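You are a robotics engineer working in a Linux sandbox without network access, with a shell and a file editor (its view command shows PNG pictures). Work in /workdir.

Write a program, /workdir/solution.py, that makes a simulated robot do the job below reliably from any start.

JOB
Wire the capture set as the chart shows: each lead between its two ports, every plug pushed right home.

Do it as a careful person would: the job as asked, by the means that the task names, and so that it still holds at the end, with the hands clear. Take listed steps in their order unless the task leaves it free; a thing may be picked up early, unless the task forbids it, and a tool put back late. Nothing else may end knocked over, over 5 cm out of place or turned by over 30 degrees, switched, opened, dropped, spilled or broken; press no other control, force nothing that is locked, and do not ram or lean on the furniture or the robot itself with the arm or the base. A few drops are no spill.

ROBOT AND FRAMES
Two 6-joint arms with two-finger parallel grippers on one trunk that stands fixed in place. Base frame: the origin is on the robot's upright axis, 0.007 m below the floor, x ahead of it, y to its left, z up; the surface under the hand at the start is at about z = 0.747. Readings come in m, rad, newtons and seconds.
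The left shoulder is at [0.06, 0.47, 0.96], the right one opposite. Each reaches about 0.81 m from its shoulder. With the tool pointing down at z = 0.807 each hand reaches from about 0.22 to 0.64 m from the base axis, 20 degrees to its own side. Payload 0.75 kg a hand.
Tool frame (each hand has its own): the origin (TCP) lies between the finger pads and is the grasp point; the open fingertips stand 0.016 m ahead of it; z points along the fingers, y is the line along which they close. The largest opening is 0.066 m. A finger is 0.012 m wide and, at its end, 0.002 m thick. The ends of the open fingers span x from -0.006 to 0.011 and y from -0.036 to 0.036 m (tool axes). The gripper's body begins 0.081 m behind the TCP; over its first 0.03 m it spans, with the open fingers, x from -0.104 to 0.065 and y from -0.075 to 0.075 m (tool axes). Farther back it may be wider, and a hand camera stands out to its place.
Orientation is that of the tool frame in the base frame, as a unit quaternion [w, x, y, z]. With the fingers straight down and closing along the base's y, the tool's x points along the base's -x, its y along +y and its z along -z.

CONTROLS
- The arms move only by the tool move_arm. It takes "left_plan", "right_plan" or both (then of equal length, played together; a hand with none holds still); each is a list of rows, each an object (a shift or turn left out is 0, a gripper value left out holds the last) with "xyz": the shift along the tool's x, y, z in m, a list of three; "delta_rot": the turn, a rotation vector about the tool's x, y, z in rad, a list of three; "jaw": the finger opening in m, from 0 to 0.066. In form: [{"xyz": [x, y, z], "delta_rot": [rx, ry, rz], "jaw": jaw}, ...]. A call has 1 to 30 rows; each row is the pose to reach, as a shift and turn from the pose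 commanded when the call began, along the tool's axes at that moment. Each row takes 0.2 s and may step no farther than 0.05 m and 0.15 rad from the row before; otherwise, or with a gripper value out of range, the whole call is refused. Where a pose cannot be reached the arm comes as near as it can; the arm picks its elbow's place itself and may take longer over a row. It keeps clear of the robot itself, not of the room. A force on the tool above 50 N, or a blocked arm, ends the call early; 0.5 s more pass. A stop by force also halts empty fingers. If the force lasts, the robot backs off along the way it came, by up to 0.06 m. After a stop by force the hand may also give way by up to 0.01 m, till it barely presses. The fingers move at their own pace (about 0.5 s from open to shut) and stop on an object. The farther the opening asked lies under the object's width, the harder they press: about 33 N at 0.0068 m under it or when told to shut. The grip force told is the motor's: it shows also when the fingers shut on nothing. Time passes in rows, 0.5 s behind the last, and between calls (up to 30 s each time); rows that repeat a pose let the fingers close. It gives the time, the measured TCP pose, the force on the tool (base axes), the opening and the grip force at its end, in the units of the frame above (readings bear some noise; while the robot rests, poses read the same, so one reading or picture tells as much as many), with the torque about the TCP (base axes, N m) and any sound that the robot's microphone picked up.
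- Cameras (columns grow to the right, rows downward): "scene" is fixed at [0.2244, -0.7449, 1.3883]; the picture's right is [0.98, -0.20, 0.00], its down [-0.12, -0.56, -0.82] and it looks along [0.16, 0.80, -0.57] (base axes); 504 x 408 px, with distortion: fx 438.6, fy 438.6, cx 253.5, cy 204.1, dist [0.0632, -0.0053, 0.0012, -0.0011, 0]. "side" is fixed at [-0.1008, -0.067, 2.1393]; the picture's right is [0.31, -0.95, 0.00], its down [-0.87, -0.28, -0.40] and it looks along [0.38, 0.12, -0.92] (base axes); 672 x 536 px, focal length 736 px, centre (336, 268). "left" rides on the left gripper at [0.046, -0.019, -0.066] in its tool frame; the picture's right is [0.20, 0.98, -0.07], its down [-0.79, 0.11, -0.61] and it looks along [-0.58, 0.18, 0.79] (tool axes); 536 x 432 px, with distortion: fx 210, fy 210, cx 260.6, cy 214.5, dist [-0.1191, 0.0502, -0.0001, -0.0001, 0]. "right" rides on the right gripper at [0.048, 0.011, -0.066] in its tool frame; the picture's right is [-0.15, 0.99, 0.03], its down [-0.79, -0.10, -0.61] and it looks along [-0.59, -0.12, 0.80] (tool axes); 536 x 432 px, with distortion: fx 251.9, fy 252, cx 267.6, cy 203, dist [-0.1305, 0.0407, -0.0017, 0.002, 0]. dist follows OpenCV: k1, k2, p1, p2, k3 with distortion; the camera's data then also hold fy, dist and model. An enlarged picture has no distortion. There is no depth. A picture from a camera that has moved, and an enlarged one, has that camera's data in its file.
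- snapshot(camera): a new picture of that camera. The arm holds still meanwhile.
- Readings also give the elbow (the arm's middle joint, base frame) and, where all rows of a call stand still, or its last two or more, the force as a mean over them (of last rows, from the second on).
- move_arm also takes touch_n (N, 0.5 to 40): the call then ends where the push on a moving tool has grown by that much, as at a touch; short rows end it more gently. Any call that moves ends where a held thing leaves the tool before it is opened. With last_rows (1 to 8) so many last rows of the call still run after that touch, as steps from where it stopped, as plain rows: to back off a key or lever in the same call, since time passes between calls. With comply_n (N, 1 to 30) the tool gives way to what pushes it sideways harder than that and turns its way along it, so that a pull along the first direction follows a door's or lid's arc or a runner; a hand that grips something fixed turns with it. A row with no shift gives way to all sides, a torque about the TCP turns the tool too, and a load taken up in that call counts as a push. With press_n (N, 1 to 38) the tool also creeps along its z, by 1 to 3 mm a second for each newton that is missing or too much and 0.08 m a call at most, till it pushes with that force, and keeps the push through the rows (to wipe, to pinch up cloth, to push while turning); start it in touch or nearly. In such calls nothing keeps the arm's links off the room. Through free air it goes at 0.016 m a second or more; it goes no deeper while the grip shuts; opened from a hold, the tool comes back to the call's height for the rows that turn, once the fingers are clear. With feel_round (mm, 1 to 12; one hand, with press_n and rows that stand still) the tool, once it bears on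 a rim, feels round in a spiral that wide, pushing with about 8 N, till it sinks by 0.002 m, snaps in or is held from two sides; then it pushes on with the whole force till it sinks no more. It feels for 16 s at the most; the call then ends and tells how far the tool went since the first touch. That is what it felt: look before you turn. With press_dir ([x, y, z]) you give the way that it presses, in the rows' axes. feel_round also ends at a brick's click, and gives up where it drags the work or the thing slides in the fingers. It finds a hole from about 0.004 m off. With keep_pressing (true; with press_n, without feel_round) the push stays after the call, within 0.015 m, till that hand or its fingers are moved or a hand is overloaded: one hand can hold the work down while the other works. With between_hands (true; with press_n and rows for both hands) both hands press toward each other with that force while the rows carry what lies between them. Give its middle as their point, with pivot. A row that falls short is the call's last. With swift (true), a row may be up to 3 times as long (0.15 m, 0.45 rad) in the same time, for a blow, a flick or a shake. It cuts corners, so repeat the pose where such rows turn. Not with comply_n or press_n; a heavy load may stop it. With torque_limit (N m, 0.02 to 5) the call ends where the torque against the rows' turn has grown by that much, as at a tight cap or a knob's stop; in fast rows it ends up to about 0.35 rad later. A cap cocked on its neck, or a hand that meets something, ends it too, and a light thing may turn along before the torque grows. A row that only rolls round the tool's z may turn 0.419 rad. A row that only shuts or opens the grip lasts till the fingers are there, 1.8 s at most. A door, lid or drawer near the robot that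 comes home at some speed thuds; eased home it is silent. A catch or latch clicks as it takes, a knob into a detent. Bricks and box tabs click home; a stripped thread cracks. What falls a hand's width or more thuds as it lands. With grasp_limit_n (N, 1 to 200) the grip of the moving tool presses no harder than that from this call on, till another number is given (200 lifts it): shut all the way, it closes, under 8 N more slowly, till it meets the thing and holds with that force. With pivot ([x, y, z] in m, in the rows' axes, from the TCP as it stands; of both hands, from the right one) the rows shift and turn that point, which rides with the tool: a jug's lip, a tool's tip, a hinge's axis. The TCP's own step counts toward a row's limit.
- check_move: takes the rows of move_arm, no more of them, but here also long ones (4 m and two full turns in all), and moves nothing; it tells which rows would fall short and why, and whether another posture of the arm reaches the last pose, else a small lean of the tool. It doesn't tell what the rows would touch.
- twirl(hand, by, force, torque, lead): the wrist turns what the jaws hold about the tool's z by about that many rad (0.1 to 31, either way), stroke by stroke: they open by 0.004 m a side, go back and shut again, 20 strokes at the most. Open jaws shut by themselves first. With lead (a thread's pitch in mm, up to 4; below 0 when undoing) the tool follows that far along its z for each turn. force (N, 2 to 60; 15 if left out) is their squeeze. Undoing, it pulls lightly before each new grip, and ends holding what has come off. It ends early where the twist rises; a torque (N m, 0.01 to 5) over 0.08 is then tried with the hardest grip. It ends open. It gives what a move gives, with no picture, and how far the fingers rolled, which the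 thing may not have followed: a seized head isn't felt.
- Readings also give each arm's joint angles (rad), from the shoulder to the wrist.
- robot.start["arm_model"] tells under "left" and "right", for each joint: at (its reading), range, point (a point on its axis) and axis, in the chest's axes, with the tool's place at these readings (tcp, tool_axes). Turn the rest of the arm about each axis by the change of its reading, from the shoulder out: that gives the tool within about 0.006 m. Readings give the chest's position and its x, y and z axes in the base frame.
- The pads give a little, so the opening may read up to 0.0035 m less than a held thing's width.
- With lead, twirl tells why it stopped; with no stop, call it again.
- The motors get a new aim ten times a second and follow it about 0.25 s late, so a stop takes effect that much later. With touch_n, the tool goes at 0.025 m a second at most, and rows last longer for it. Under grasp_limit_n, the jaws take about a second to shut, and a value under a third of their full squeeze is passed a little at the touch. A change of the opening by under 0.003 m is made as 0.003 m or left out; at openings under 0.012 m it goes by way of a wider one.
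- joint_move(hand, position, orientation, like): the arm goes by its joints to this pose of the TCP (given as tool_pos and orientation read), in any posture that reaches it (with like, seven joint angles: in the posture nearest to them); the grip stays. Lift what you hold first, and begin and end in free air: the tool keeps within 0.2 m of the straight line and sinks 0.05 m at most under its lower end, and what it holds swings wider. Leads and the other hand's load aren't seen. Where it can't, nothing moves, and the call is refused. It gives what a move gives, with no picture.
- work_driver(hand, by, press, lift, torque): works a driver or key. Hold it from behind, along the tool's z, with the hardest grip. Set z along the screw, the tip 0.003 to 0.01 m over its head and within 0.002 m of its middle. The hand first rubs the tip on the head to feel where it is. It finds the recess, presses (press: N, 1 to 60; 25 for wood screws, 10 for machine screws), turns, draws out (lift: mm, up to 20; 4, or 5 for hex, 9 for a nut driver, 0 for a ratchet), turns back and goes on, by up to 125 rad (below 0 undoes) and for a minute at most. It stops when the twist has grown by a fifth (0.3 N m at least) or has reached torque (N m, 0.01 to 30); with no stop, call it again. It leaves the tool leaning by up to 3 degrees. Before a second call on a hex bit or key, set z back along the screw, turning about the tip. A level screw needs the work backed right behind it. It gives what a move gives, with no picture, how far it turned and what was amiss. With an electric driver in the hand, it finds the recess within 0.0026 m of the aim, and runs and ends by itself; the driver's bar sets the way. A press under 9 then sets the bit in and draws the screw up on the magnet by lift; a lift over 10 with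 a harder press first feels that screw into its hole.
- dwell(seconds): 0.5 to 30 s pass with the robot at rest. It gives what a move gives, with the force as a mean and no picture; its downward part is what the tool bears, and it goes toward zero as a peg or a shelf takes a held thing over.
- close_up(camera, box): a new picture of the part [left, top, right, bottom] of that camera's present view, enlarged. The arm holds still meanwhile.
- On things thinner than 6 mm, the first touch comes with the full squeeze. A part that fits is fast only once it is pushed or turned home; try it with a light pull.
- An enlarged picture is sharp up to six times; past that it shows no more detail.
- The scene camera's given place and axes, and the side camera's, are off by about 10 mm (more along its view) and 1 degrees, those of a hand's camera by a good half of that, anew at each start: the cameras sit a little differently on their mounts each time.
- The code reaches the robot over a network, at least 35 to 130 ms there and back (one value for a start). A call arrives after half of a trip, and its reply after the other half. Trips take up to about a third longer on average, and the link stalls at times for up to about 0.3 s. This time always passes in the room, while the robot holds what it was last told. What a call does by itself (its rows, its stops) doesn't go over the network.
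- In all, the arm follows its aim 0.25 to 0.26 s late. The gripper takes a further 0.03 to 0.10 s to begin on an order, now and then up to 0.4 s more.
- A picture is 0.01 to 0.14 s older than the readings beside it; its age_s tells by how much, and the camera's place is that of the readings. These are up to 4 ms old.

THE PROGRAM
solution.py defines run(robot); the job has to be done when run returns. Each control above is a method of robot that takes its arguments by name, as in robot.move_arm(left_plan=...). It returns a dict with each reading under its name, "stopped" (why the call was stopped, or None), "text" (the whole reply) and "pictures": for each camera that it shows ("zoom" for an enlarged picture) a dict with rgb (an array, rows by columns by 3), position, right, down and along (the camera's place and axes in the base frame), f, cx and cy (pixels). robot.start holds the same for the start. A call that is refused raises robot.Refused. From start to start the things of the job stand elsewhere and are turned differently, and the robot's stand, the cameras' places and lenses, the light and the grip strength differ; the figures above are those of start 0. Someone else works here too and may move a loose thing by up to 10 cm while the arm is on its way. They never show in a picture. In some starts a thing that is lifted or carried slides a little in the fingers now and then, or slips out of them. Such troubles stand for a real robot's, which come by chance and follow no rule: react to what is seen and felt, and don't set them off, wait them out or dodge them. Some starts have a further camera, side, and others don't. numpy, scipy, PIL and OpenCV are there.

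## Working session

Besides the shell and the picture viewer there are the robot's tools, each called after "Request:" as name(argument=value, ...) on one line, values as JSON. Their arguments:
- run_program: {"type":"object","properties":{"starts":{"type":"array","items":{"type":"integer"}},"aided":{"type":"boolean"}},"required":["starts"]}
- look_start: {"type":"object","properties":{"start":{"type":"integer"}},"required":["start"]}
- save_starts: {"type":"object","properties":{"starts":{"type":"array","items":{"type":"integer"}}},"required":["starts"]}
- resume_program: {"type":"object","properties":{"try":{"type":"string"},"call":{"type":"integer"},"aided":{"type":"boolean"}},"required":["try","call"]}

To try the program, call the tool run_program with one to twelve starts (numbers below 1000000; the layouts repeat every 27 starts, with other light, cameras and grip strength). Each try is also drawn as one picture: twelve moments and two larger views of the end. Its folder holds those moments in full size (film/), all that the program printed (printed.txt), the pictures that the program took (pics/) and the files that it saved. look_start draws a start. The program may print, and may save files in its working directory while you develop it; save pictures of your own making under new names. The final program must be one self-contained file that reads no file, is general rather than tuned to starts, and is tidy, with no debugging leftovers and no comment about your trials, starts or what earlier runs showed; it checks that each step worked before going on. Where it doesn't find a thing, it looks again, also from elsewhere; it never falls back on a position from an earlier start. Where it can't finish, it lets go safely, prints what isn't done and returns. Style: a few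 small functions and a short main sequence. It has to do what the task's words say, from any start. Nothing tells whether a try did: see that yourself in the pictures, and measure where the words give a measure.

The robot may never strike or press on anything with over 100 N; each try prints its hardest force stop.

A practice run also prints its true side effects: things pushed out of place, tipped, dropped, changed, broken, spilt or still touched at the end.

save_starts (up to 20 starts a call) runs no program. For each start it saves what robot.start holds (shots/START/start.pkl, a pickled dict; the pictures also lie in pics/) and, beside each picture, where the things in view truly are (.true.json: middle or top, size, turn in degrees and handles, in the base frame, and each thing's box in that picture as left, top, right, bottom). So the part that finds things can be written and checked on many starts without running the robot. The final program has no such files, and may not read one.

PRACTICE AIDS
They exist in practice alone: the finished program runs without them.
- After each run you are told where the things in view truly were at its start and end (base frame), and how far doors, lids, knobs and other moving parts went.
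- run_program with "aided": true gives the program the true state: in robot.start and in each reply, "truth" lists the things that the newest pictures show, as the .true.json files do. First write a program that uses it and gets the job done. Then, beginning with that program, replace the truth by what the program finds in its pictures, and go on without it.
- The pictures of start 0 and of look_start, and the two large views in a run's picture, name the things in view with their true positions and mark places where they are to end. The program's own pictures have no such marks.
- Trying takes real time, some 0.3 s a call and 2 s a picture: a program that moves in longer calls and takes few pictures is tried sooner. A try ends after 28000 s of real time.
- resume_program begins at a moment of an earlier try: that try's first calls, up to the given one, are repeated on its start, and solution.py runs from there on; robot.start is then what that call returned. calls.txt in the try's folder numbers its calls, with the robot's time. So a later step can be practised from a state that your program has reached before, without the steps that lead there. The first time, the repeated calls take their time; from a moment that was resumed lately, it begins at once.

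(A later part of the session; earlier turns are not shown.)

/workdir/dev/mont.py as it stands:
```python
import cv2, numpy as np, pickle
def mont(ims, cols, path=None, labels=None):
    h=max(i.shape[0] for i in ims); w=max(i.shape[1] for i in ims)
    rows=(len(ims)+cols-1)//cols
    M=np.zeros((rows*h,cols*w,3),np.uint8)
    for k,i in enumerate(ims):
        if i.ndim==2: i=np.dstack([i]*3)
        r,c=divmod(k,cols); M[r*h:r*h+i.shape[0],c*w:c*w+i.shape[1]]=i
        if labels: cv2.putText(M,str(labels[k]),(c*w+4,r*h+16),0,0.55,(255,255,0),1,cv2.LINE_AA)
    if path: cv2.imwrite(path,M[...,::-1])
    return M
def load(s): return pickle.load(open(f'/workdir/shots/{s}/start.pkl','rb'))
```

```bash
cd /workdir/runs/003_start0; ls . pics film; head -c 900 printed.txt; cat calls.txt | cut -c1-250; cd /workdir/dev; python3 -c "
from mont import *
import glob
L=pickle.load(open('../runs/003_start0/log.pkl','rb'))
ims=[p['rgb'][::-1,::-1] for r in L for p in r['pictures'].values()]
mont(ims,4,'../view/a.png',list(range(len(ims))))
print([r['text'] for r in L if 'clock' in r][5])
"
```

```text
.:
calls.txt
film
film.png
log.pkl
pics
printed.txt
solution.py

film:
00_0s.png
01_0s.png
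02_6s.png
03_6s.png
04_6s.png
05_12s.png
06_12s.png
07_19s.png
08_19s.png
09_19s.png
10_21s.png
11_21s.png

pics:
000_left.json
000_left.png
000_right.json
000_right.png
000_scene.json
000_scene.png
000_side.json
000_side.png
002_left.json
002_left.png
003_zoom.json
003_zoom.png
005_zoom.json
005_zoom.png
008_zoom.json
008_zoom.png
010_zoom.json
010_zoom.png
014_zoom.json
014_zoom.png
016_zoom.json
016_zoom.png
018_zoom.json
018_zoom.png
020_zoom.json
020_zoom.png
023_zoom.json
023_zoom.png
025_zoom.json
025_zoom.png
026_zoom.json
026_zoom.png
/workdir/runs/003_start0 ['.link', 'solution.py', 'printed.txt', 'pics']
dict_keys(['stopped', 'text', 'clock', 'left_tool_pos', 'left_orientation', 'left_force', 'left_moment', 'left_width', 'left_gripper_force', 'left_joint angles', 'left_elbow', 'right_tool_pos', 'right_orientation', 'right_force', 'right_moment', 'right_width', 'right_gripper_force', 'right_joint angles', 'right_elbow', 'chest position', 'chest axes', 'truth', 'pictures', 'arm_model'])
move 1.3315792083740234 [] [ 0.0016 -0.0025  0.0056]
clock: 2.2
left_tool_pos: [0.4216, 0.2975, 0.8556]
left_orientation: [0.003, 0.004, 1.0, -0.004]
left_force: [1.5, -0.7, 1.8]
left_moment: [0.12, 0.1, -0.03]
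left_width: 0.066
left_gripper_force: 0.1
left_joint angles: [0.443, 0.323, 0.0, 1.852, 0.005, 0.958, 0.433]
left_elbow: [0.1968, 0.4051, 1.226]
right_tool_pos: [0.2847, -0.0552, 1.0587]
right_orientation: [-0.003, 0.0, 1.0, -0.1 2.2 s move_arm
2 2.2 s snapshot
3 2.3 s close_up
4 4.0 s move_arm
5 4.1 s close_up
6 5.9 s move_arm
7 5.9 s close_up
8 7.7 s move_arm
9 7.8 s close_up
10 10.0 s move_arm
11 12.4 s move_arm
12 12.5 s close_up
13 14.3 s move_arm
14 14.3 s close_up
15 16.0 s move_arm
16 16.1 s close_up
17 17.1 s move_arm
18 17.1 s close_up
19 19.1 s move_arm
20 19.2 s close_up
21 21.0 s move_arm
22 21.1 s close_up
23 21.2 s close_up
clock: 12.4
left_tool_pos: [0.3974, 0.2972, 0.8427]
left_orientation: [-0.01, -0.002, 1.0, 0.007]
left_force: [6.1, -4.2, -1.5]
left_moment: [0.13, 0.13, -0.03]
left_width: 0.0122
left_gripper_force: 0.1
left_joint angles: [0.476, 0.309, 0.0, 1.927, -0.005, 0.93, 0.48]
left_elbow: [0.1922, 0.402, 1.2279]
right_tool_pos: [0.4239, 0.0031, 0.8662]
right_orientation: [0.001, 0.002, 1.0, 0.002]
right_force: [-1.2, -1.0, 1.3]
right_moment: [0.15, -0.13, 0.03]
right_width: 0.066
right_gripper_force: 0.1
right_joint angles: [0.915, 1.187, 0.0, 0.218, 0.002, 1.733, 0.916]
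right_elbow: [0.2429, -0.2319, 1.0169]
right hand out of reach, approached as far as the arm can: row 9 (row 9: joint 2 at its end (1 is at the shoulder); short by 0.018 m and 0.0 rad)
right joints allow a turn about the tool's z of: [2.094, -3.84]
chest position: [0.0, -0.0, 0.9599]
chest axes: [[1.0, 0.0, 0.0], [0.0, 1.0, 0.0], [0.0, 0.0, 1.0]]
```

View /workdir/view/a.png

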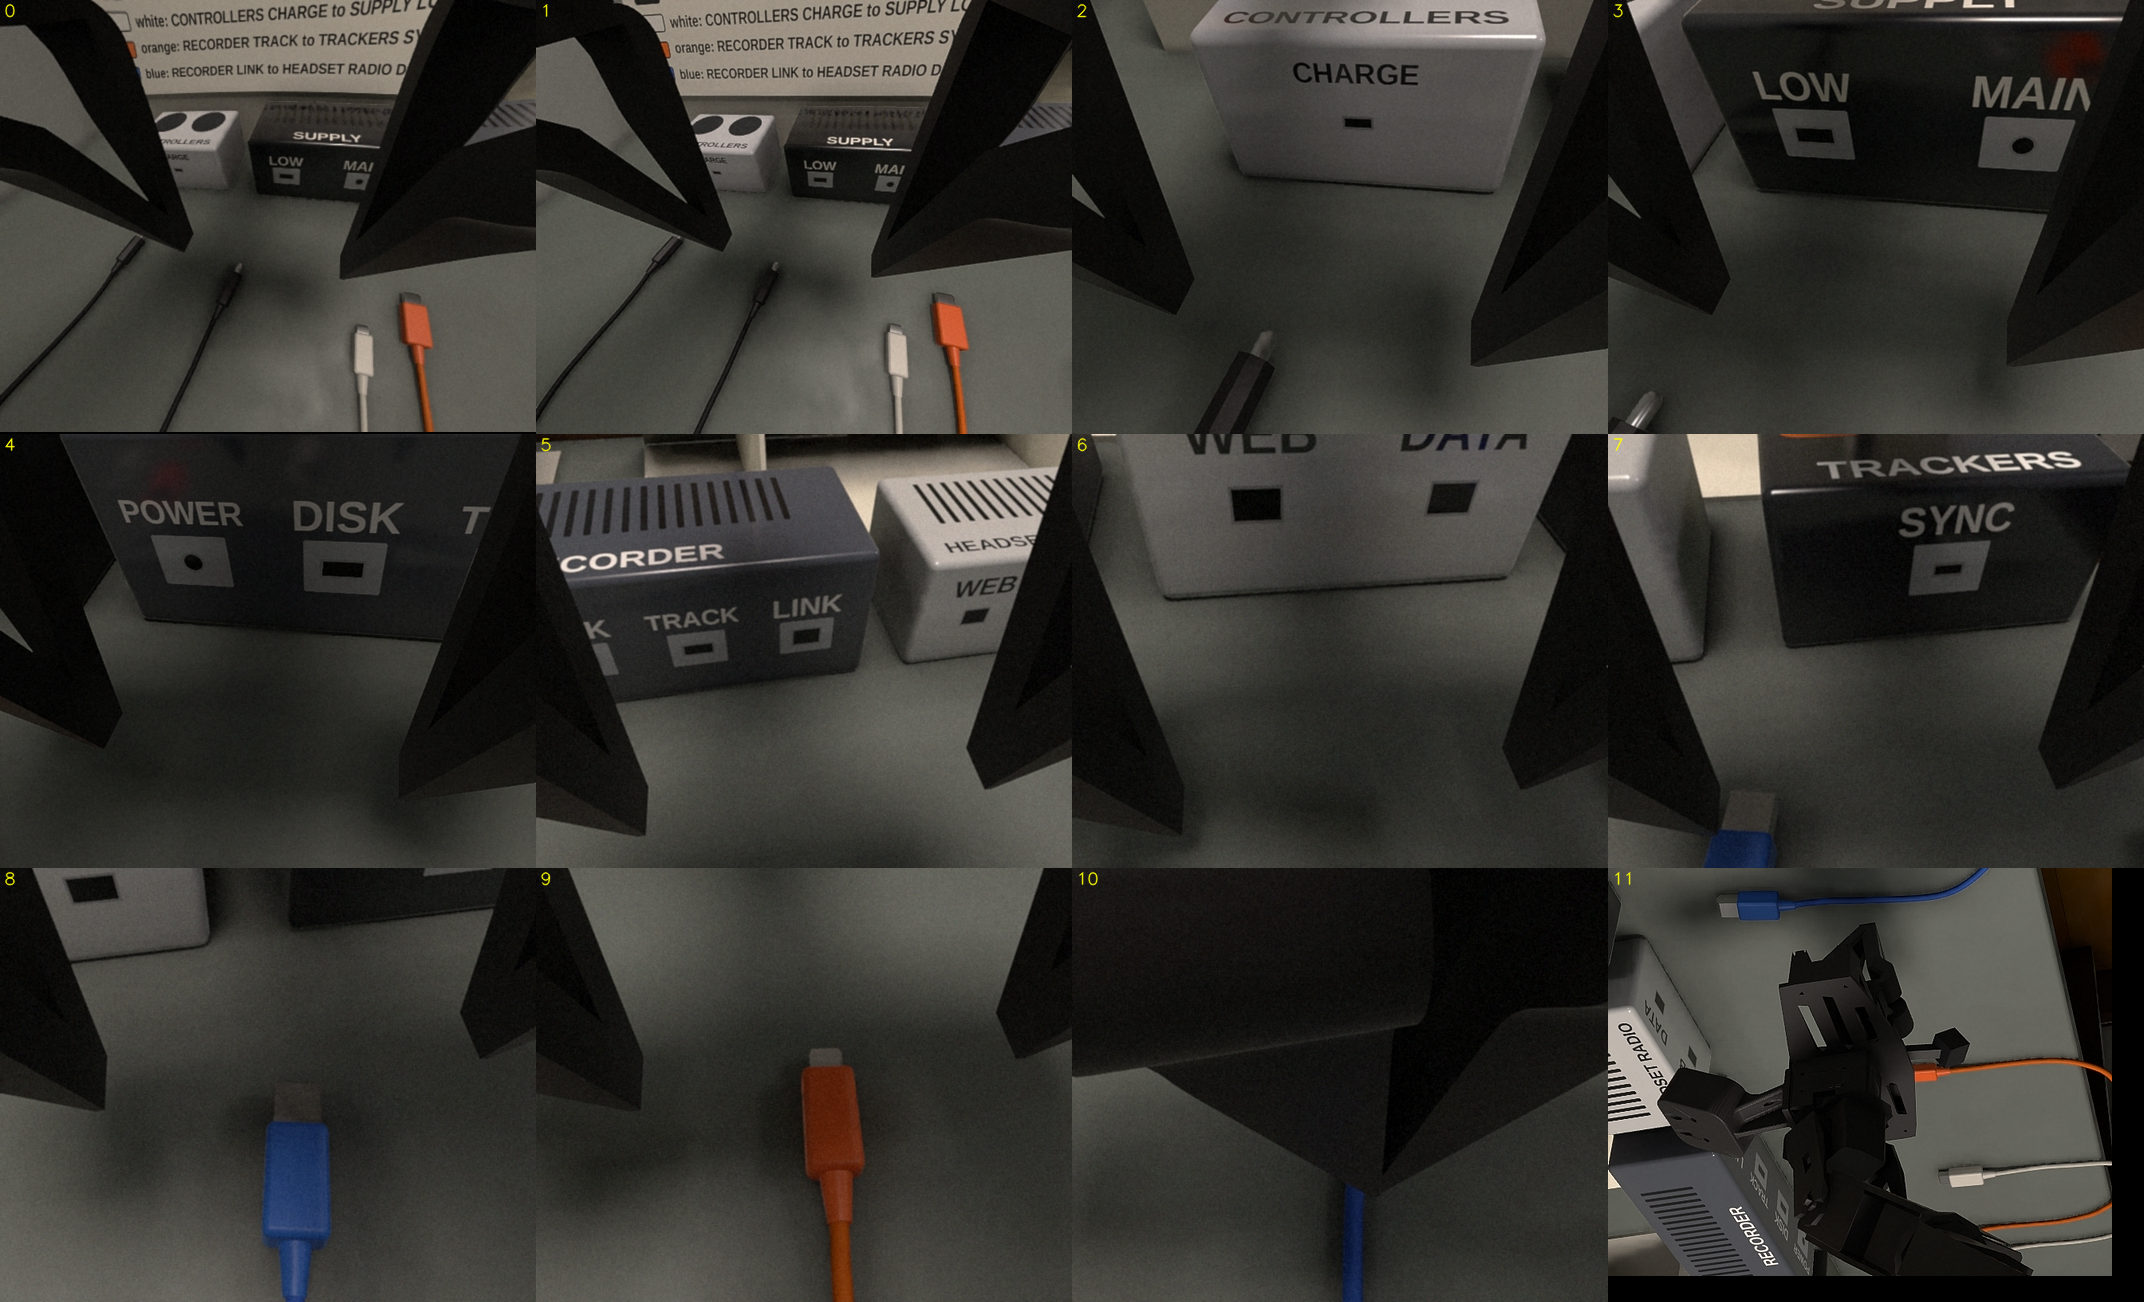

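```bash
cd /workdir/dev; python3 -c "
from mont import *
from scipy.spatial.transform import Rotation as Rot
np.set_printoptions(precision=3,suppress=True,linewidth=200)
for s in range(0,27,2):
    r=load(s); o=[]
    for h in ('left','right'):
        q=r[h+'_orientation']; p=np.array(r[h+'_tool_pos']); R=Rot.from_quat([q[1],q[2],q[3],q[0]]).as_matrix()
        c=r['pictures'][h]
        o+= [R.T@(c['position']-p), R.T@c['along'], c['rgb'].shape[:2], c['dist'][:2]]
    print(s,*o, r['pictures']['scene']['position'],r['pictures']['scene']['f'])
S=range(1,13)
mont([load(s)['pictures']['left' if s%2 else 'right']['rgb'][::-1,::-1] for s in S],4,'../view/a.png',S)
"; cat ../shots/0/pics/000_scene.true.json | tail -c 600; cat ../shots/1/pics/*.true.json | grep -o '{"name": "tea[^}]*}'
```

```text
0 [ 0.046 -0.019 -0.065] [-0.583  0.18   0.792] (432, 536) [-0.119  0.05 ] [ 0.047  0.011 -0.065] [-0.594 -0.116  0.796] (432, 536) [-0.131  0.041] [ 0.224 -0.745  1.388] 438.6
2 [ 0.045 -0.018 -0.063] [-0.509  0.201  0.837] (432, 536) [-0.097  0.017] [ 0.052  0.019 -0.063] [-0.513 -0.183  0.839] (432, 536) [-0.142  0.025] [ 0.112 -0.819  1.134] 523.2
4 [ 0.057 -0.013 -0.065] [-0.511  0.135  0.849] (432, 536) [-0.11   0.031] [ 0.048  0.013 -0.066] [-0.637 -0.114  0.763] (432, 536) [-0.139  0.019] [ 0.037 -0.768  1.152] 527.9
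6 [ 0.049 -0.013 -0.063] [-0.602  0.219  0.768] (432, 536) [-0.094  0.026] [ 0.056  0.011 -0.067] [-0.563 -0.087  0.822] (432, 536) [-0.085  0.014] [ 0.16  -0.791  1.133] 543.8
8 [ 0.056 -0.011 -0.065] [-0.527  0.094  0.844] (432, 536) [-0.152  0.061] [ 0.053  0.008 -0.062] [-0.573 -0.191  0.797] (432, 536) [-0.135  0.037] [ 0.581 -0.53   1.612] 399.4
10 [ 0.048 -0.016 -0.065] [-0.59   0.212  0.779] (432, 536) [-0.109  0.043] [ 0.044  0.016 -0.062] [-0.556 -0.199  0.807] (432, 536) [-0.114  0.035] [ 0.379 -0.814  1.117] 497.7
12 [ 0.049 -0.018 -0.065] [-0.544  0.179  0.82 ] (432, 536) [-0.152  0.039] [ 0.049  0.01  -0.063] [-0.54  -0.088  0.837] (432, 536) [-0.085  0.016] [ 0.465 -0.479  1.666] 405.0
14 [ 0.05  -0.017 -0.061] [-0.506  0.173  0.845] (432, 536) [-0.102  0.022] [ 0.048  0.017 -0.067] [-0.552 -0.196  0.81 ] (432, 536) [-0.107  0.018] [ 0.199 -0.839  1.075] 524.7
16 [ 0.049 -0.015 -0.063] [-0.555  0.186  0.811] (432, 536) [-0.114  0.044] [ 0.045  0.015 -0.062] [-0.494 -0.187  0.849] (432, 536) [-0.117  0.028] [0.145 0.072 1.848] 493.2
18 [ 0.049 -0.011 -0.063] [-0.631  0.186  0.754] (432, 536) [-0.13   0.033] [ 0.05   0.009 -0.062] [-0.653 -0.1    0.751] (432, 536) [-0.147  0.033] [ 0.196 -0.802  1.247] 530.9
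20 [ 0.049 -0.015 -0.065] [-0.525  0.204  0.827] (432, 536) [-0.146  0.025] [ 0.049  0.019 -0.066] [-0.549 -0.092  0.831] (432, 536) [-0.152  0.044] [ 0.628 -0.363  1.675] 391.4
22 [ 0.052 -0.017 -0.063] [-0.543  0.111  0.832] (432, 536) [-0.11   0.022] [ 0.053  0.021 -0.067] [-0.595 -0.094  0.798] (432, 536) [-0.149  0.032] [ 0.247 -0.707  1.159] 550.0
24 [ 0.054 -0.014 -0.064] [-0.63   0.195  0.751] (432, 536) [-0.112  0.039] [ 0.049  0.008 -0.066] [-0.537 -0.208  0.818] (432, 536) [-0.097  0.017] [ 0.356 -0.848  1.1  ] 501.6
26 [ 0.052 -0.01  -0.061] [-0.593  0.169  0.787] (432, 536) [-0.091  0.001] [ 0.048  0.008 -0.065] [-0.629 -0.114  0.769] (432, 536) [-0.102  0.008] [ 0.254 -0.779  1.141] 501.1
05, 0.753], [0.325, -0.199, 0.749]], "top_z": 0.753, "box": [241, 296, 320, 357]}, {"name": "blue plug", "centre": [0.464, -0.209, 0.753], "size": [0.015, 0.013, 0.049], "yaw": -101.0, "tilt": 90, "foot_top_z": [0.747, 0.76], "box": [312, 292, 339, 302]}, {"name": "blue plug", "centre": [0.44, -0.327, 0.753], "size": [0.015, 0.013, 0.049], "yaw": -101.0, "tilt": 90, "foot_top_z": [0.747, 0.76], "box": [320, 347, 352, 359]}, {"name": "wiring chart", "centre": [0.737, 0.354, 0.915], "size": [0.426, 0.196, 0.336], "yaw": -89.0, "tilt": 0, "foot_top_z": [0.747, 1.083], "box": [299, 4, 434, 186]}]}{"name": "tea tray leaflet", "centre": [0.735, -0.049, 0.861], "size": [0.415, 0.19, 0.262], "yaw": 96.0, "tilt": 0, "foot_top_z": [0.73, 0.992], "box": [-18, 196, 104, 319]}
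{"name": "tea tray leaflet", "centre": [0.735, -0.049, 0.861], "size": [0.415, 0.19, 0.262], "yaw": 96.0, "tilt": 0, "foot_top_z": [0.73, 0.992], "box": [167, 250, 487, 445]}
{"name": "tea tray leaflet", "centre": [0.735, -0.049, 0.861], "size": [0.415, 0.19, 0.262], "yaw": 96.0, "tilt": 0, "foot_top_z": [0.73, 0.992], "box": [431, 120, 524, 360]}
{"name": "tea tray leaflet", "centre": [0.735, -0.049, 0.861], "size": [0.415, 0.19, 0.262], "yaw": 96.0, "tilt": 0, "foot_top_z": [0.73, 0.992], "box": [473, 193, 672, 469]}
```

View /workdir/view/a.png

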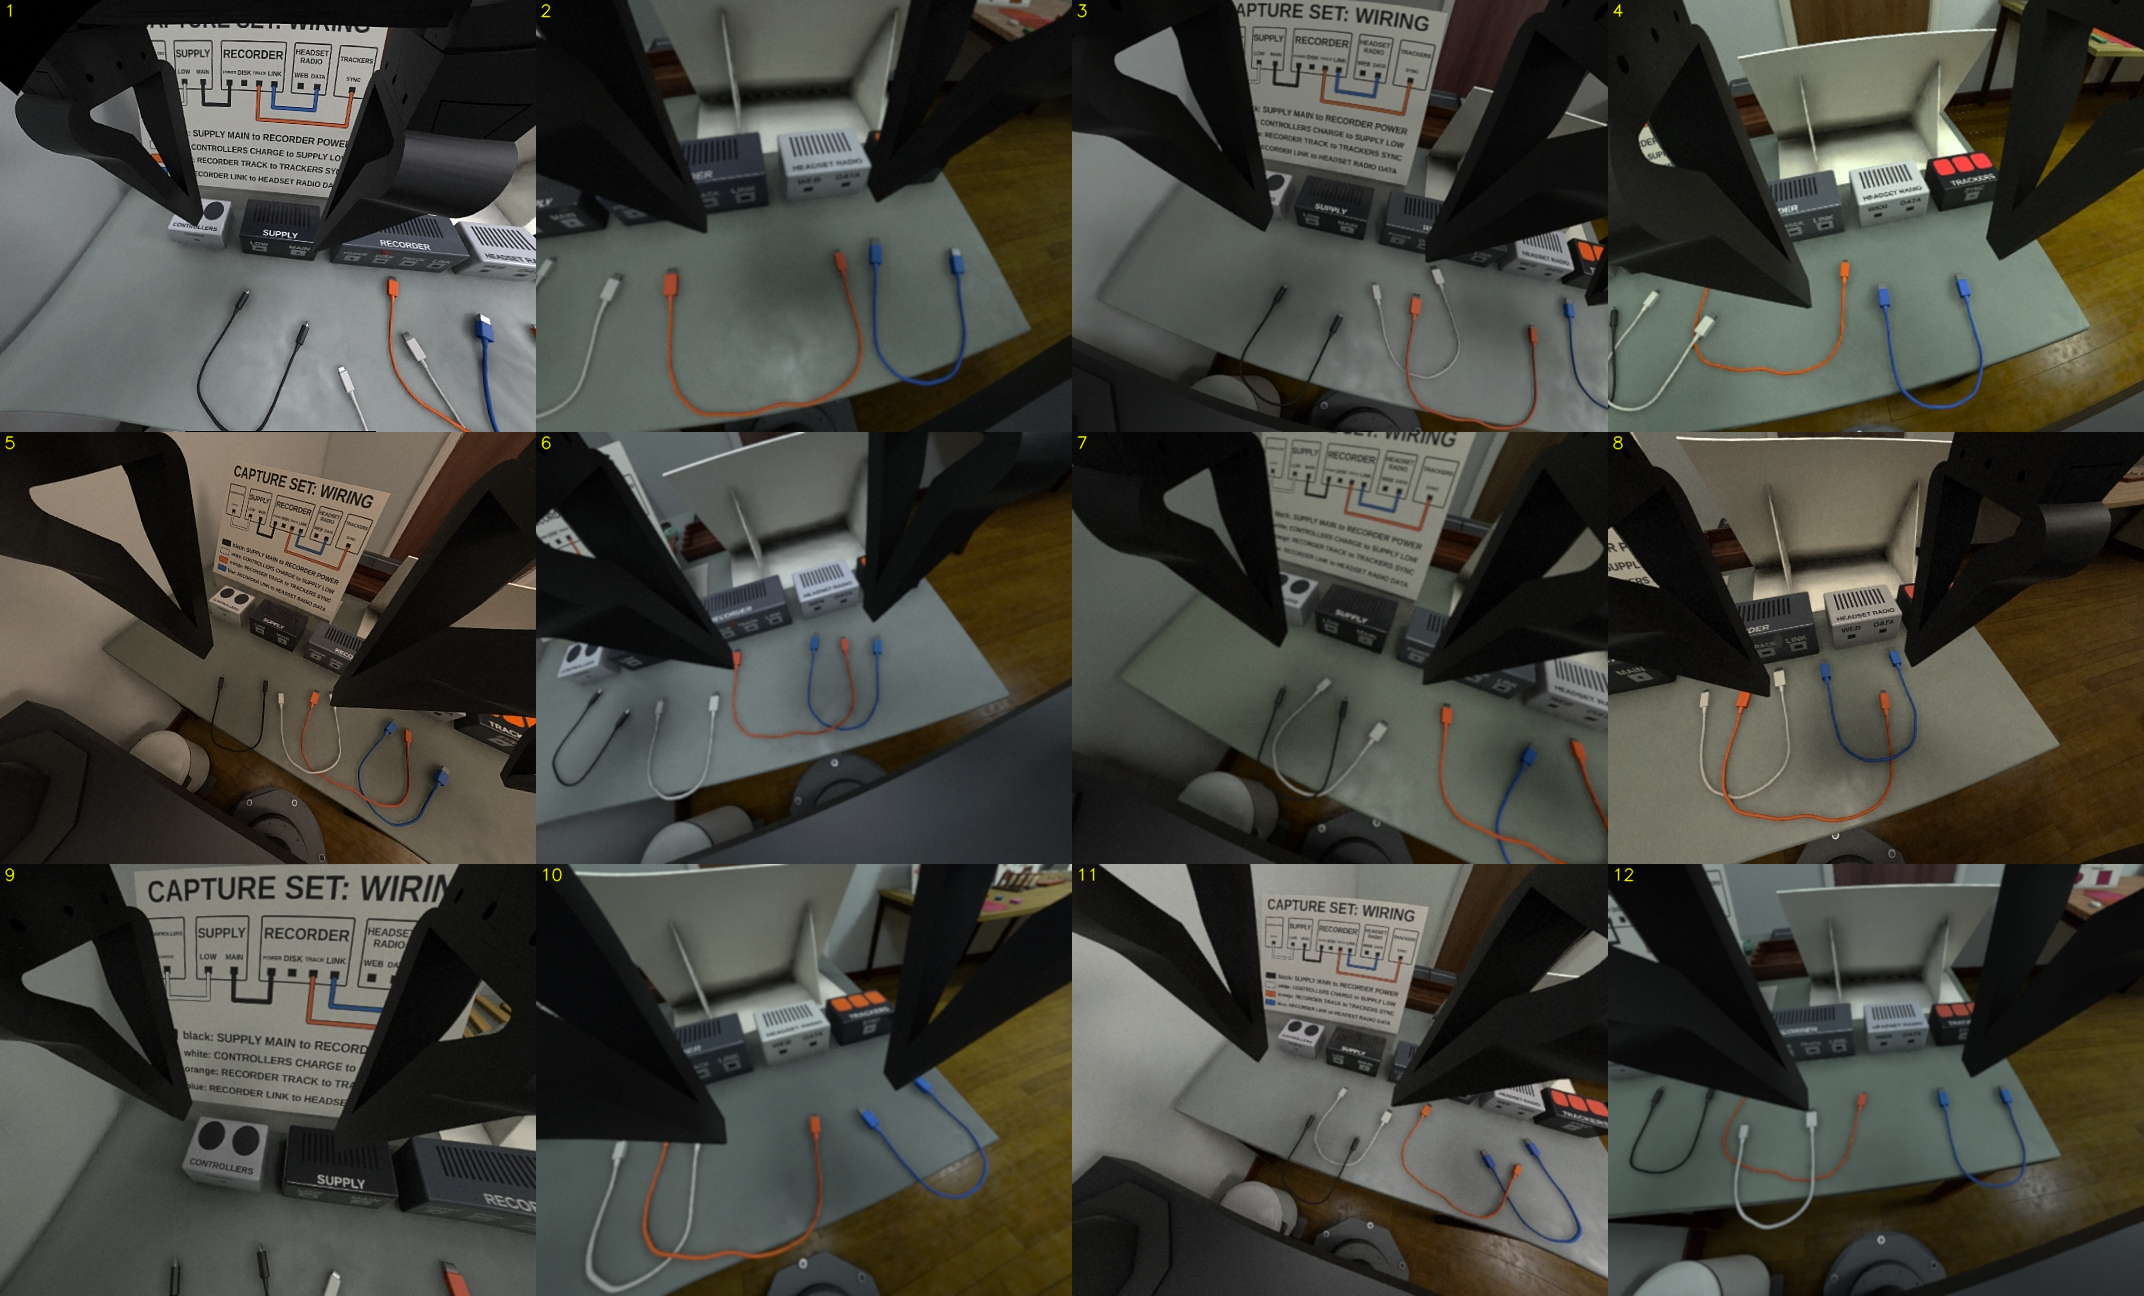

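```bash
cd /workdir; cat > dev/lib0.py <<'E'
import numpy as np, cv2, pickle, os, time
from scipy.spatial.transform import Rotation as Rot
np.set_printoptions(precision=4,suppress=True,linewidth=200)
DOWN=np.array([[-1.,0,0],[0,1,0],[0,0,-1]])
J=[0,1,3,4,5,6]
def rv(v): return cv2.Rodrigues(np.asarray(v,float))[0]
def lg(R): return Rot.from_matrix(R).as_rotvec()
def T(R=None,p=None):
    M=np.eye(4)
    if R is not None: M[:3,:3]=R
    if p is not None: M[:3,3]=p
    return M
inv=np.linalg.inv
def tool(p,tilt=0,yaw=0,roll=0):
    return T(rv([0,0,np.radians(yaw)])@rv([np.radians(roll),0,0])@rv([0,-np.radians(tilt),0])@DOWN,p)
def pose(r,h):
    q=r[h+'_orientation']; return T(Rot.from_quat([q[1],q[2],q[3],q[0]]).as_matrix(),r[h+'_tool_pos'])
class Kin:
    def __init__(s,start,h):
        m=start['arm_model'][h]; c=np.array(start['chest position'])
        s.at=np.array(m['at'])[J]; s.rng=np.array(m['range'])[J]; s.pt=np.array(m['point'])[J]+c
        s.ax=np.array(m['axis'])[J]; s.ax/=np.linalg.norm(s.ax,axis=1)[:,None]
        s.home=T(Rot.from_matrix(np.array(m['tool_axes']).T).as_matrix(),np.array(m['tcp'])+c)
    def fk(s,q,jac=False):
        M=np.eye(4); A=[];P=[]
        for a,p,d in zip(s.ax,s.pt,q-s.at):
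            A.append(M[:3,:3]@a); P.append(M[:3,:3]@p+M[:3,3])
            R=rv(a*d); M=M@T(R,p-R@p)
        M=M@s.home
        if jac:
            A=np.array(A); return M,np.vstack([np.cross(A,M[:3,3]-np.array(P)).T,A.T]),A,np.array(P)
        return M
    def ik(s,G,q=None):
        q=(s.at if q is None else q).copy()
        for i in range(60):
            M,Jm,_,_=s.fk(q,True)
            e=np.r_[G[:3,3]-M[:3,3],lg(G[:3,:3]@M[:3,:3].T)]
            if np.abs(e).max()<1e-5: return q
            d=np.linalg.solve(Jm.T@Jm+1e-5*np.eye(6),Jm.T@e); d*=min(1,0.3/np.abs(d).max())
            q=np.clip(q+d,s.rng[:,0]+0.01,s.rng[:,1]-0.01)
        return None
LOG=[]
class Arm:
    def __init__(s,robot,h):
        s.robot=robot; s.h=h; s.r=robot.start; s.k=Kin(robot.start,h); s.cmd=pose(s.r,h)
    @property
    def pose(s): return pose(s.r,s.h)
    @property
    def q(s): return np.array(s.r[s.h+'_joint angles'])[J]
    def rows(s,poses,jaw=None,**kw):
        rows=[]
        for G in poses:
            D=inv(s.cmd)@G; rows.append(dict(xyz=D[:3,3].tolist(),delta_rot=lg(D[:3,:3]).tolist()))
            if jaw is not None: rows[-1]['jaw']=jaw
        s.r=s.robot.move_arm(**{s.h+'_plan':rows},**kw); s.cmd=poses[-1].copy()
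        LOG.append(dict(kind='move',h=s.h,cmd=s.cmd.copy(),r=s.r,kw=kw))
        if s.r['stopped'] or 'reach' in s.r['text']: print('!!',s.r['stopped'],[l for l in s.r['text'].split('\n') if 'reach' in l])
        return s.r
    def go(s,G,jaw=None,step=0.03,**kw):
        d=G[:3,3]-s.cmd[:3,3]; w=lg(s.cmd[:3,:3].T@G[:3,:3])
        n=int(max(1,np.ceil(np.linalg.norm(d)/step),np.ceil(np.linalg.norm(w)/0.12)))
        return s.rows([T(s.cmd[:3,:3]@rv(w*k/n),s.cmd[:3,3]+d*k/n) for k in range(1,n+1)],jaw,**kw)
    def look(s,box=None,cam=None,tag=None):
        r=s.robot.close_up(camera=cam or s.h,box=list(box or [0,0,536,432]))
        LOG.append(dict(kind='pic',h=s.h,cam=cam or s.h,cmd=s.cmd.copy(),r=s.r,pic=r['pictures']['zoom'],truth=r.get('truth'),tag=tag))
        return r['pictures']['zoom']
def save(robot): pickle.dump(dict(start=robot.start,log=LOG),open('log.pkl','wb'))
def campose(p):
    return T(Rot.from_matrix(np.array([p['right'],p['down'],p['along']]).T).as_matrix(),p['position'])
E
cat > solution.py <<'E'
import sys; sys.path.insert(0,'/workdir/dev')
from lib0 import *
def run(robot):
    rng=np.random.default_rng(1)
    L,R=Arm(robot,'left'),Arm(robot,'right')
    R.go(tool([0.3,-0.3,1.0]))
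    for a,ys in ((L,(0.03,0.45)),(R,(-0.3,0.02))):
        n=0
        while n<45:
            p=[rng.uniform(0.33,0.47),rng.uniform(*ys),rng.uniform(0.80,0.87)]
            G=tool(p,rng.uniform(5,40),rng.uniform(-25,25),rng.uniform(-8,8))
            q=a.k.ik(G,a.q)
            if q is None or q[1]>1.15 or q[2]<0.3: continue
            a.go(G); a.look([70,70,466,390]); n+=1
        a.go(tool([0.3,0.45 if a is L else -0.45,1.0]))
    for cam,(w,h) in (('scene',(504,408)),('side',(672,536))):
        L.look([0,0,w,h],cam)
    save(robot)
E
```

```text
(no output)
```

Request:
run_program(starts=[0,8,26], aided=true)

```text
start 0: the program ran to its end; ended at 173 s after 185 calls; force stops 2, the hardest at 60 N; side effects: none; picture: runs/004_start0/film.png
truly, at the start (base frame, m): black lead middle [0.34, 0.405, 0.749]; black plug middle [0.444, 0.443, 0.753], turned -99.0 degrees; black plug middle [0.426, 0.335, 0.753], turned -99.0 degrees; white lead middle [0.298, 0.177, 0.748]; white plug middle [0.396, 0.231, 0.751], turned -92.0 degrees; white plug middle [0.391, 0.112, 0.752], turned -94.0 degrees; orange lead middle [0.301, 0.094, 0.749]; orange plug middle [0.422, 0.194, 0.752], turned -93.0 degrees; orange plug middle [0.398, -0.024, 0.751], turned -96.0 degrees; blue lead middle [0.355, -0.248, 0.749]; blue plug middle [0.464, -0.209, 0.753], turned -101.0 degrees; blue plug middle [0.44, -0.327, 0.753], turned -101.0 degrees; wiring chart middle [0.737, 0.354, 0.915], turned -89.0 degrees
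truly, at the end (base frame, m): black lead middle [0.34, 0.405, 0.749]; black plug middle [0.444, 0.443, 0.753], turned -99.0 degrees; black plug middle [0.426, 0.335, 0.753], turned -99.0 degrees; white lead middle [0.298, 0.177, 0.748]; white plug middle [0.396, 0.231, 0.751], turned -92.0 degrees; white plug middle [0.391, 0.112, 0.752], turned -94.0 degrees; orange lead middle [0.301, 0.094, 0.749]; orange plug middle [0.422, 0.194, 0.752], turned -93.0 degrees; orange plug middle [0.398, -0.024, 0.751], turned -96.0 degrees; blue lead middle [0.355, -0.248, 0.749]; blue plug middle [0.464, -0.209, 0.753], turned -101.0 degrees; blue plug middle [0.44, -0.327, 0.753], turned -101.0 degrees; wiring chart middle [0.737, 0.354, 0.915], turned -89.0 degrees; clay teapot middle [0.896, 0.368, 0.772], turned 91.0 degrees
!! None ["left hand out of reach, approached as far as the arm can: row 2 (row 2: the arm can't take that pose from this posture; short by 0.015 m and 0.052 rad)"]
!! None ["left hand out of reach, approached as far as the arm can: row 4 (row 4: the arm would meet the robot's body; short by 0.02 m and 0.035 rad)"]
!! None ["left hand out of reach, approached as far as the arm can: row 1 (row 1: the arm would meet the robot's body; short by 0.017 m and 0.052 rad)"]
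!! stopped in row 6 (left hand): the arm was blocked; the commanded pose is now the measured one []
!! None ["left hand out of reach, approached as far as the arm can: row 6 (row 6: the arm can't take that pose from this posture; short by 0.005 m and 0.035 rad)"]
!! stopped in row 11 (left hand): the force on the tool passed its limit at 50 N (the readings are from after the stop); the commanded pose is now the measured one []
!! stopped in row 10 (left hand): the force on the tool passed its limit at 60 N (the readings are from after the stop); the commanded pose is now the measured one []
!! stopped in row 5 (left hand): the arm was blocked (hand on something outside); the commanded pose is now the measured one []
!! None ["left hand out of reach, approached as far as the arm can: row 4 (row 4: the arm would meet the robot's body; short by 0.009 m and 0.017 rad)"]
!! stopped in row 5 (left hand): the arm was blocked (hand on something outside); the commanded pose is now the measured one []
!! None ["left hand out of reach, approached as far as the arm can: row 11 (row 11: the arm would meet the robot's body; short by 0.028 m and 0.035 rad)"]
!! stopped in row 4 (left hand): the arm was blocked; the commanded pose is now the measured one []

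start 8: the program ran to its end; ended at 183 s after 185 calls; force stops 3, the hardest at 56 N; side effects: pot lid was pushed out of place; picture: runs/004_start8/film.png
truly, at the start (base frame, m): black lead middle [0.286, 0.339, 0.752]; black plug middle [0.35, 0.43, 0.755], turned -65.0 degrees; black plug middle [0.396, 0.33, 0.755], turned -65.0 degrees; white lead middle [0.378, 0.047, 0.752]; white plug middle [0.466, 0.115, 0.754], turned -86.0 degrees; white plug middle [0.482, -0.004, 0.754], turned -84.0 degrees; orange lead middle [0.328, -0.03, 0.753]; orange plug middle [0.458, 0.052, 0.754], turned -104.0 degrees; orange plug middle [0.41, -0.158, 0.754], turned -99.0 degrees; blue lead middle [0.384, -0.139, 0.753]; blue plug middle [0.483, -0.078, 0.756], turned -89.0 degrees; blue plug middle [0.484, -0.198, 0.756], turned -89.0 degrees; wiring chart middle [0.709, 0.334, 0.916], turned -88.0 degrees; tea tray leaflet middle [0.736, -0.16, 0.887], turned 92.0 degrees
truly, at the end (base frame, m): black lead middle [0.286, 0.339, 0.752]; black plug middle [0.35, 0.43, 0.755], turned -65.0 degrees; black plug middle [0.396, 0.33, 0.755], turned -65.0 degrees; white lead middle [0.378, 0.047, 0.752]; white plug middle [0.466, 0.115, 0.754], turned -86.0 degrees; white plug middle [0.482, -0.004, 0.754], turned -84.0 degrees; orange lead middle [0.328, -0.03, 0.753]; orange plug middle [0.458, 0.052, 0.754], turned -104.0 degrees; orange plug middle [0.41, -0.158, 0.754], turned -99.0 degrees; blue lead middle [0.384, -0.139, 0.753]; blue plug middle [0.483, -0.078, 0.756], turned -89.0 degrees; blue plug middle [0.484, -0.198, 0.756], turned -89.0 degrees; wiring chart middle [0.782, 0.371, 0.916], turned -105.0 degrees; tea caddy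 middle [0.974, 0.433, 0.777], turned 68.0 degrees; clay teapot middle [0.887, 0.309, 0.775], turned 105.0 degrees
ach, approached as far as the arm can: row 1 (row 1: the arm can't take that pose from this posture; short by 0.027 m and 0.07 rad)"]
!! None ["left hand out of reach, approached as far as the arm can: row 1 (row 1: the arm can't take that pose from this posture; short by 0.027 m and 0.087 rad)"]
!! None ["left hand out of reach, approached as far as the arm can: row 1 (row 1: the arm can't take that pose from this posture; short by 0.027 m and 0.035 rad)"]
!! None ['left hand out of reach, approached as far as the arm can: row 7 (row 7: joint 4, 6 at its end (1 is at the shoulder); short by 0.01 m and 0.017 rad)']
!! stopped in row 6 (left hand): the force on the tool passed its limit at 50 N (the readings are from after the stop); the commanded pose is now the measured one []
!! None ['left hand out of reach, approached as far as the arm can: row 4 (row 4: joint 4, 6 at its end (1 is at the shoulder); short by 0.019 m and 0.052 rad)']
!! None ["left hand out of reach, approached as far as the arm can: row 1 (row 1: the arm can't take that pose from this posture; short by 0.015 m and 0.035 rad)"]
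!! None ['left hand out of reach, approached as far as the arm can: row 2 (row 2: joint 4 at its end (1 is at the shoulder); short by 0.02 m and 0.105 rad)']
!! None ['left hand out of reach, approached as far as the arm can: row 1 (row 1: joint 4 at its end (1 is at the shoulder); short by 0.025 m and 0.035 rad)']
!! stopped in row 5 (left hand): the force on the tool passed its limit at 56 N (the readings are from after the stop); the commanded pose is now the measured one []
!! None ['left hand out of reach, approached as far as the arm can: row 4 (row 4: joint 4 at its end (1 is at the shoulder); short by 0.024 m and 0.035 rad)']
!! stopped in row 5 (left hand): the force on the tool passed its limit at 50 N (the readings are from after the stop); the commanded pose is now the measured one []
!! None ["left hand out of reach, approached as far as the arm can: row 5 (row 5: the arm can't take that pose from this posture; short by 0.024 m and 0.052 rad)"]
!! None ['left hand out of reach, approached as far as the arm can: row 6 (row 6: joint 4 at its end (1 is at the shoulder); short by 0.024 m and 0.07 rad)']
!! stopped in row 9 (left hand): the arm was blocked (hand on something outside); the commanded pose is now the measured one ['left hand out of reach, approached as far as the arm can: row 9 (row 9: the arm is stretched; short by 0.008 m and 0.017 rad)']

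start 26: the program ran to its end; ended at 178 s after 185 calls; force stops 2, the hardest at 50 N; side effects: none; picture: runs/004_start26/film.png
truly, at the start (base frame, m): black lead middle [0.28, 0.27, 0.749]; black plug middle [0.368, 0.336, 0.755], turned -84.0 degrees; black plug middle [0.381, 0.227, 0.755], turned -84.0 degrees; white lead middle [0.378, 0.135, 0.753]; white plug middle [0.441, 0.237, 0.754], turned -66.0 degrees; white plug middle [0.497, 0.069, 0.754], turned -100.0 degrees; orange lead middle [0.355, 0.105, 0.751]; orange plug middle [0.508, 0.134, 0.754], turned -124.0 degrees; orange plug middle [0.382, -0.047, 0.754], turned -124.0 degrees; blue lead middle [0.29, -0.249, 0.751]; blue plug middle [0.352, -0.151, 0.756], turned -63.0 degrees; blue plug middle [0.406, -0.259, 0.756], turned -63.0 degrees; wiring chart middle [0.758, 0.366, 0.918], turned -91.0 degrees
truly, at the end (base frame, m): black lead middle [0.273, 0.262, 0.747]; black plug middle [0.355, 0.306, 0.755], turned -97.0 degrees; black plug middle [0.381, 0.228, 0.755], turned -84.0 degrees; white lead middle [0.378, 0.135, 0.753]; white plug middle [0.441, 0.237, 0.754], turned -66.0 degrees; white plug middle [0.497, 0.069, 0.754], turned -100.0 degrees; orange lead middle [0.355, 0.105, 0.751]; orange plug middle [0.508, 0.134, 0.754], turned -124.0 degrees; orange plug middle [0.382, -0.047, 0.754], turned -124.0 degrees; blue lead middle [0.29, -0.249, 0.751]; blue plug middle [0.352, -0.151, 0.756], turned -63.0 degrees; blue plug middle [0.406, -0.259, 0.756], turned -63.0 degrees; wiring chart middle [0.758, 0.366, 0.918], turned -91.0 degrees
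!! None ["left hand out of reach, approached as far as the arm can: row 2 (row 2: the arm can't take that pose from this posture; short by 0.016 m and 0.052 rad)"]
!! None ["left hand out of reach, approached as far as the arm can: row 4 (row 4: the arm would meet the robot's body; short by 0.025 m and 0.052 rad)"]
!! stopped in row 8 (left hand): the arm was blocked; the commanded pose is now the measured one []
!! None ["left hand out of reach, approached as far as the arm can: row 6 (row 6: the arm can't take that pose from this posture; short by 0.005 m and 0.035 rad)"]
!! stopped in row 11 (left hand): the force on the tool passed its limit at 50 N (the readings are from after the stop); the commanded pose is now the measured one []
!! stopped in row 5 (left hand): the arm was blocked; the commanded pose is now the measured one []
!! stopped in row 13 (left hand): the force on the tool passed its limit at 50 N (the readings are from after the stop); the commanded pose is now the measured one []
```

```bash
cd /workdir/dev; cat > an1.py <<'E'
from lib0 import *
from mont import *
D=pickle.load(open('../runs/004_start8/log.pkl','rb'))
k=Kin(D['start'],'right'); prev=None
n=0
for e in D['log']:
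    if e['kind']=='move' and e['h']=='right':
        q=np.array(e['r']['right_joint angles'])[J]; qm=k.ik(pose(e['r'],'right'),q); qc=k.ik(e['cmd'],q)
        if prev is not None and n<22: print(''.join('+' if d>0.03 else '-' if d<-0.03 else '0' for d in qc-prev),np.round((qc-q)*1000),np.round((qm-q)*1000,1),e['r']['right_force'],np.round(1000*(pose(e['r'],'right')-e['cmd'])[:3,3],1))
        prev=qc; n+=1
ims=[e['pic']['rgb'][::-1,::-1] for e in D['log'] if e['kind']=='pic' and e['cam']=='right']
mont(ims[:8],4,'../view/a.png')
E
python3 an1.py
```

```text
++--++ [ 3. -8. 16. -7. -9. 10.] [-0.8 -1.   3.   1.1 -3.  -0.3] [-5.7, -12.9, 0.3] [ 0.9 -0.3 -1.3]
--++-- [ -4. -41.  14.   5.  -8.  -6.] [ 0.7 -0.3 -0.3 -1.   0.3  0.5] [3.5, 6.3, -3.2] [ -1.2  -0.5 -14.9]
-+-++- [-7. -4.  3. -5. -0. -1.] [-1.  -0.8  2.1  0.3 -1.4 -0.2] [-7.3, -5.6, -0.3] [-2.1  3.1 -1.4]
+-+--+ [  5. -37.  21. -49.   2.  38.] [-0.4 -0.4 -1.2  5.8 -0.8 -5. ] [4.7, 4.7, -3.9] [  1.1  -0.2 -12.2]
--+++- [ -4. -34.  16.   2.   4.   3.] [-0.2  0.1  0.7 -1.4 -1.7  3.6] [4.2, 4.0, -3.8] [ 1.3  2.4 -8.2]
-+-+++ [-4. -0.  1. -5.  0. 11.] [-0.1 -0.9  0.9  0.5  0.8 -1.8] [-5.5, -3.7, 0.4] [-1.1  1.8  0.2]
++---+ [ 4.  5. -5. -8. -6.  8.] [ 1.1 -0.3  0.8 -1.9  0.1  0.6] [-3.8, -4.4, 1.2] [-1.4 -2.8  0.2]
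--+--+ [ -4. -33.  19. -34. -11.  31.] [ 0.  -1.3  0.8 -0.2 -1.9  1. ] [4.2, 4.7, -2.4] [ -1.7   2.4 -10.1]
+-++-- [  6. -32.  13.   3.  -6.  -2.] [-1.7 -0.2 -1.   1.6  0.4 -4.8] [4.9, 4.8, -3.1] [ 3.  -2.3 -8.6]
++--++ [  3.   4. -13.  -3.   8.   1.] [-0.5 -0.5  1.8 -2.7 -2.3  1.4] [-3.0, -5.8, 0.8] [-0.4 -3.2 -2.2]
--++-- [ -4. -37.  16.  -2.  -5.   1.] [-2.  -1.3  1.3  3.6 -2.2 -3.6] [3.8, 6.1, -4.1] [ -1.2   0.6 -12.2]
--++-- [-14. -36.  14.   6. -13.  -3.] [-1.9  0.5 -0.5  7.1 -1.2 -7.4] [6.2, 2.5, -2.4] [ -2.3   4.4 -12.5]
++--++ [ 3.  2. -6.  4.  5.  5.] [-0.5  0.1 -0.5 -1.1 -1.2  3.3] [-4.1, -6.0, 1.8] [ 0.7 -1.4 -0.5]
--++0- [ -3. -34.  12.  -0.  -1.   4.] [-0.8  0.2  0.9  2.   0.  -4.2] [3.8, 5.4, -3.1] [ -0.7   0.5 -11.2]
++---- [ -3.   2.  -1. -18. -13.  10.] [-0.7 -1.4  2.1 -1.7 -1.7  1.9] [-4.0, -5.1, 2.1] [-2.1 -2.1 -0.6]
+-++++ [ -1. -38.  13.  -0.   7.   8.] [-0.7  0.5  0.4  1.8  0.4 -1.2] [4.2, 6.3, -3.4] [ -0.7   0.8 -14. ]
++---+ [  2.   8.  -8. -18.  -4.  13.] [-0.  -0.8  1.7 -1.  -1.3  1.4] [-3.1, -5.4, 3.0] [-2.2 -3.4  0.2]
--0+-- [ -6. -18.  -1.   5.  -3.  -5.] [-0.8  0.1 -0.3  1.8 -1.4 -1. ] [-3.7, -2.8, -2.0] [-3.9 -0.1 -9.1]
0-+-++ [  0. -40.  12.  -6.   1.   9.] [ 0.3 -1.3  1.2 -0.4 -1.7  1.8] [6.1, 4.6, -2.5] [ -0.8   0.7 -14.2]
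+0--+- [  3. -36.  -5.  -8.   4.   4.] [-0.7 -0.5  0.3 -1.9 -0.9  0.5] [-0.6, 0.5, -4.4] [ -3.   -3.7 -16.7]
+-+--+ [  2. -31.  14. -21.  -4.  13.] [ 0.1 -1.   0.3  0.2  0.  -0.7] [4.1, 4.5, -1.1] [ 0.3  0.7 -8.1]
```

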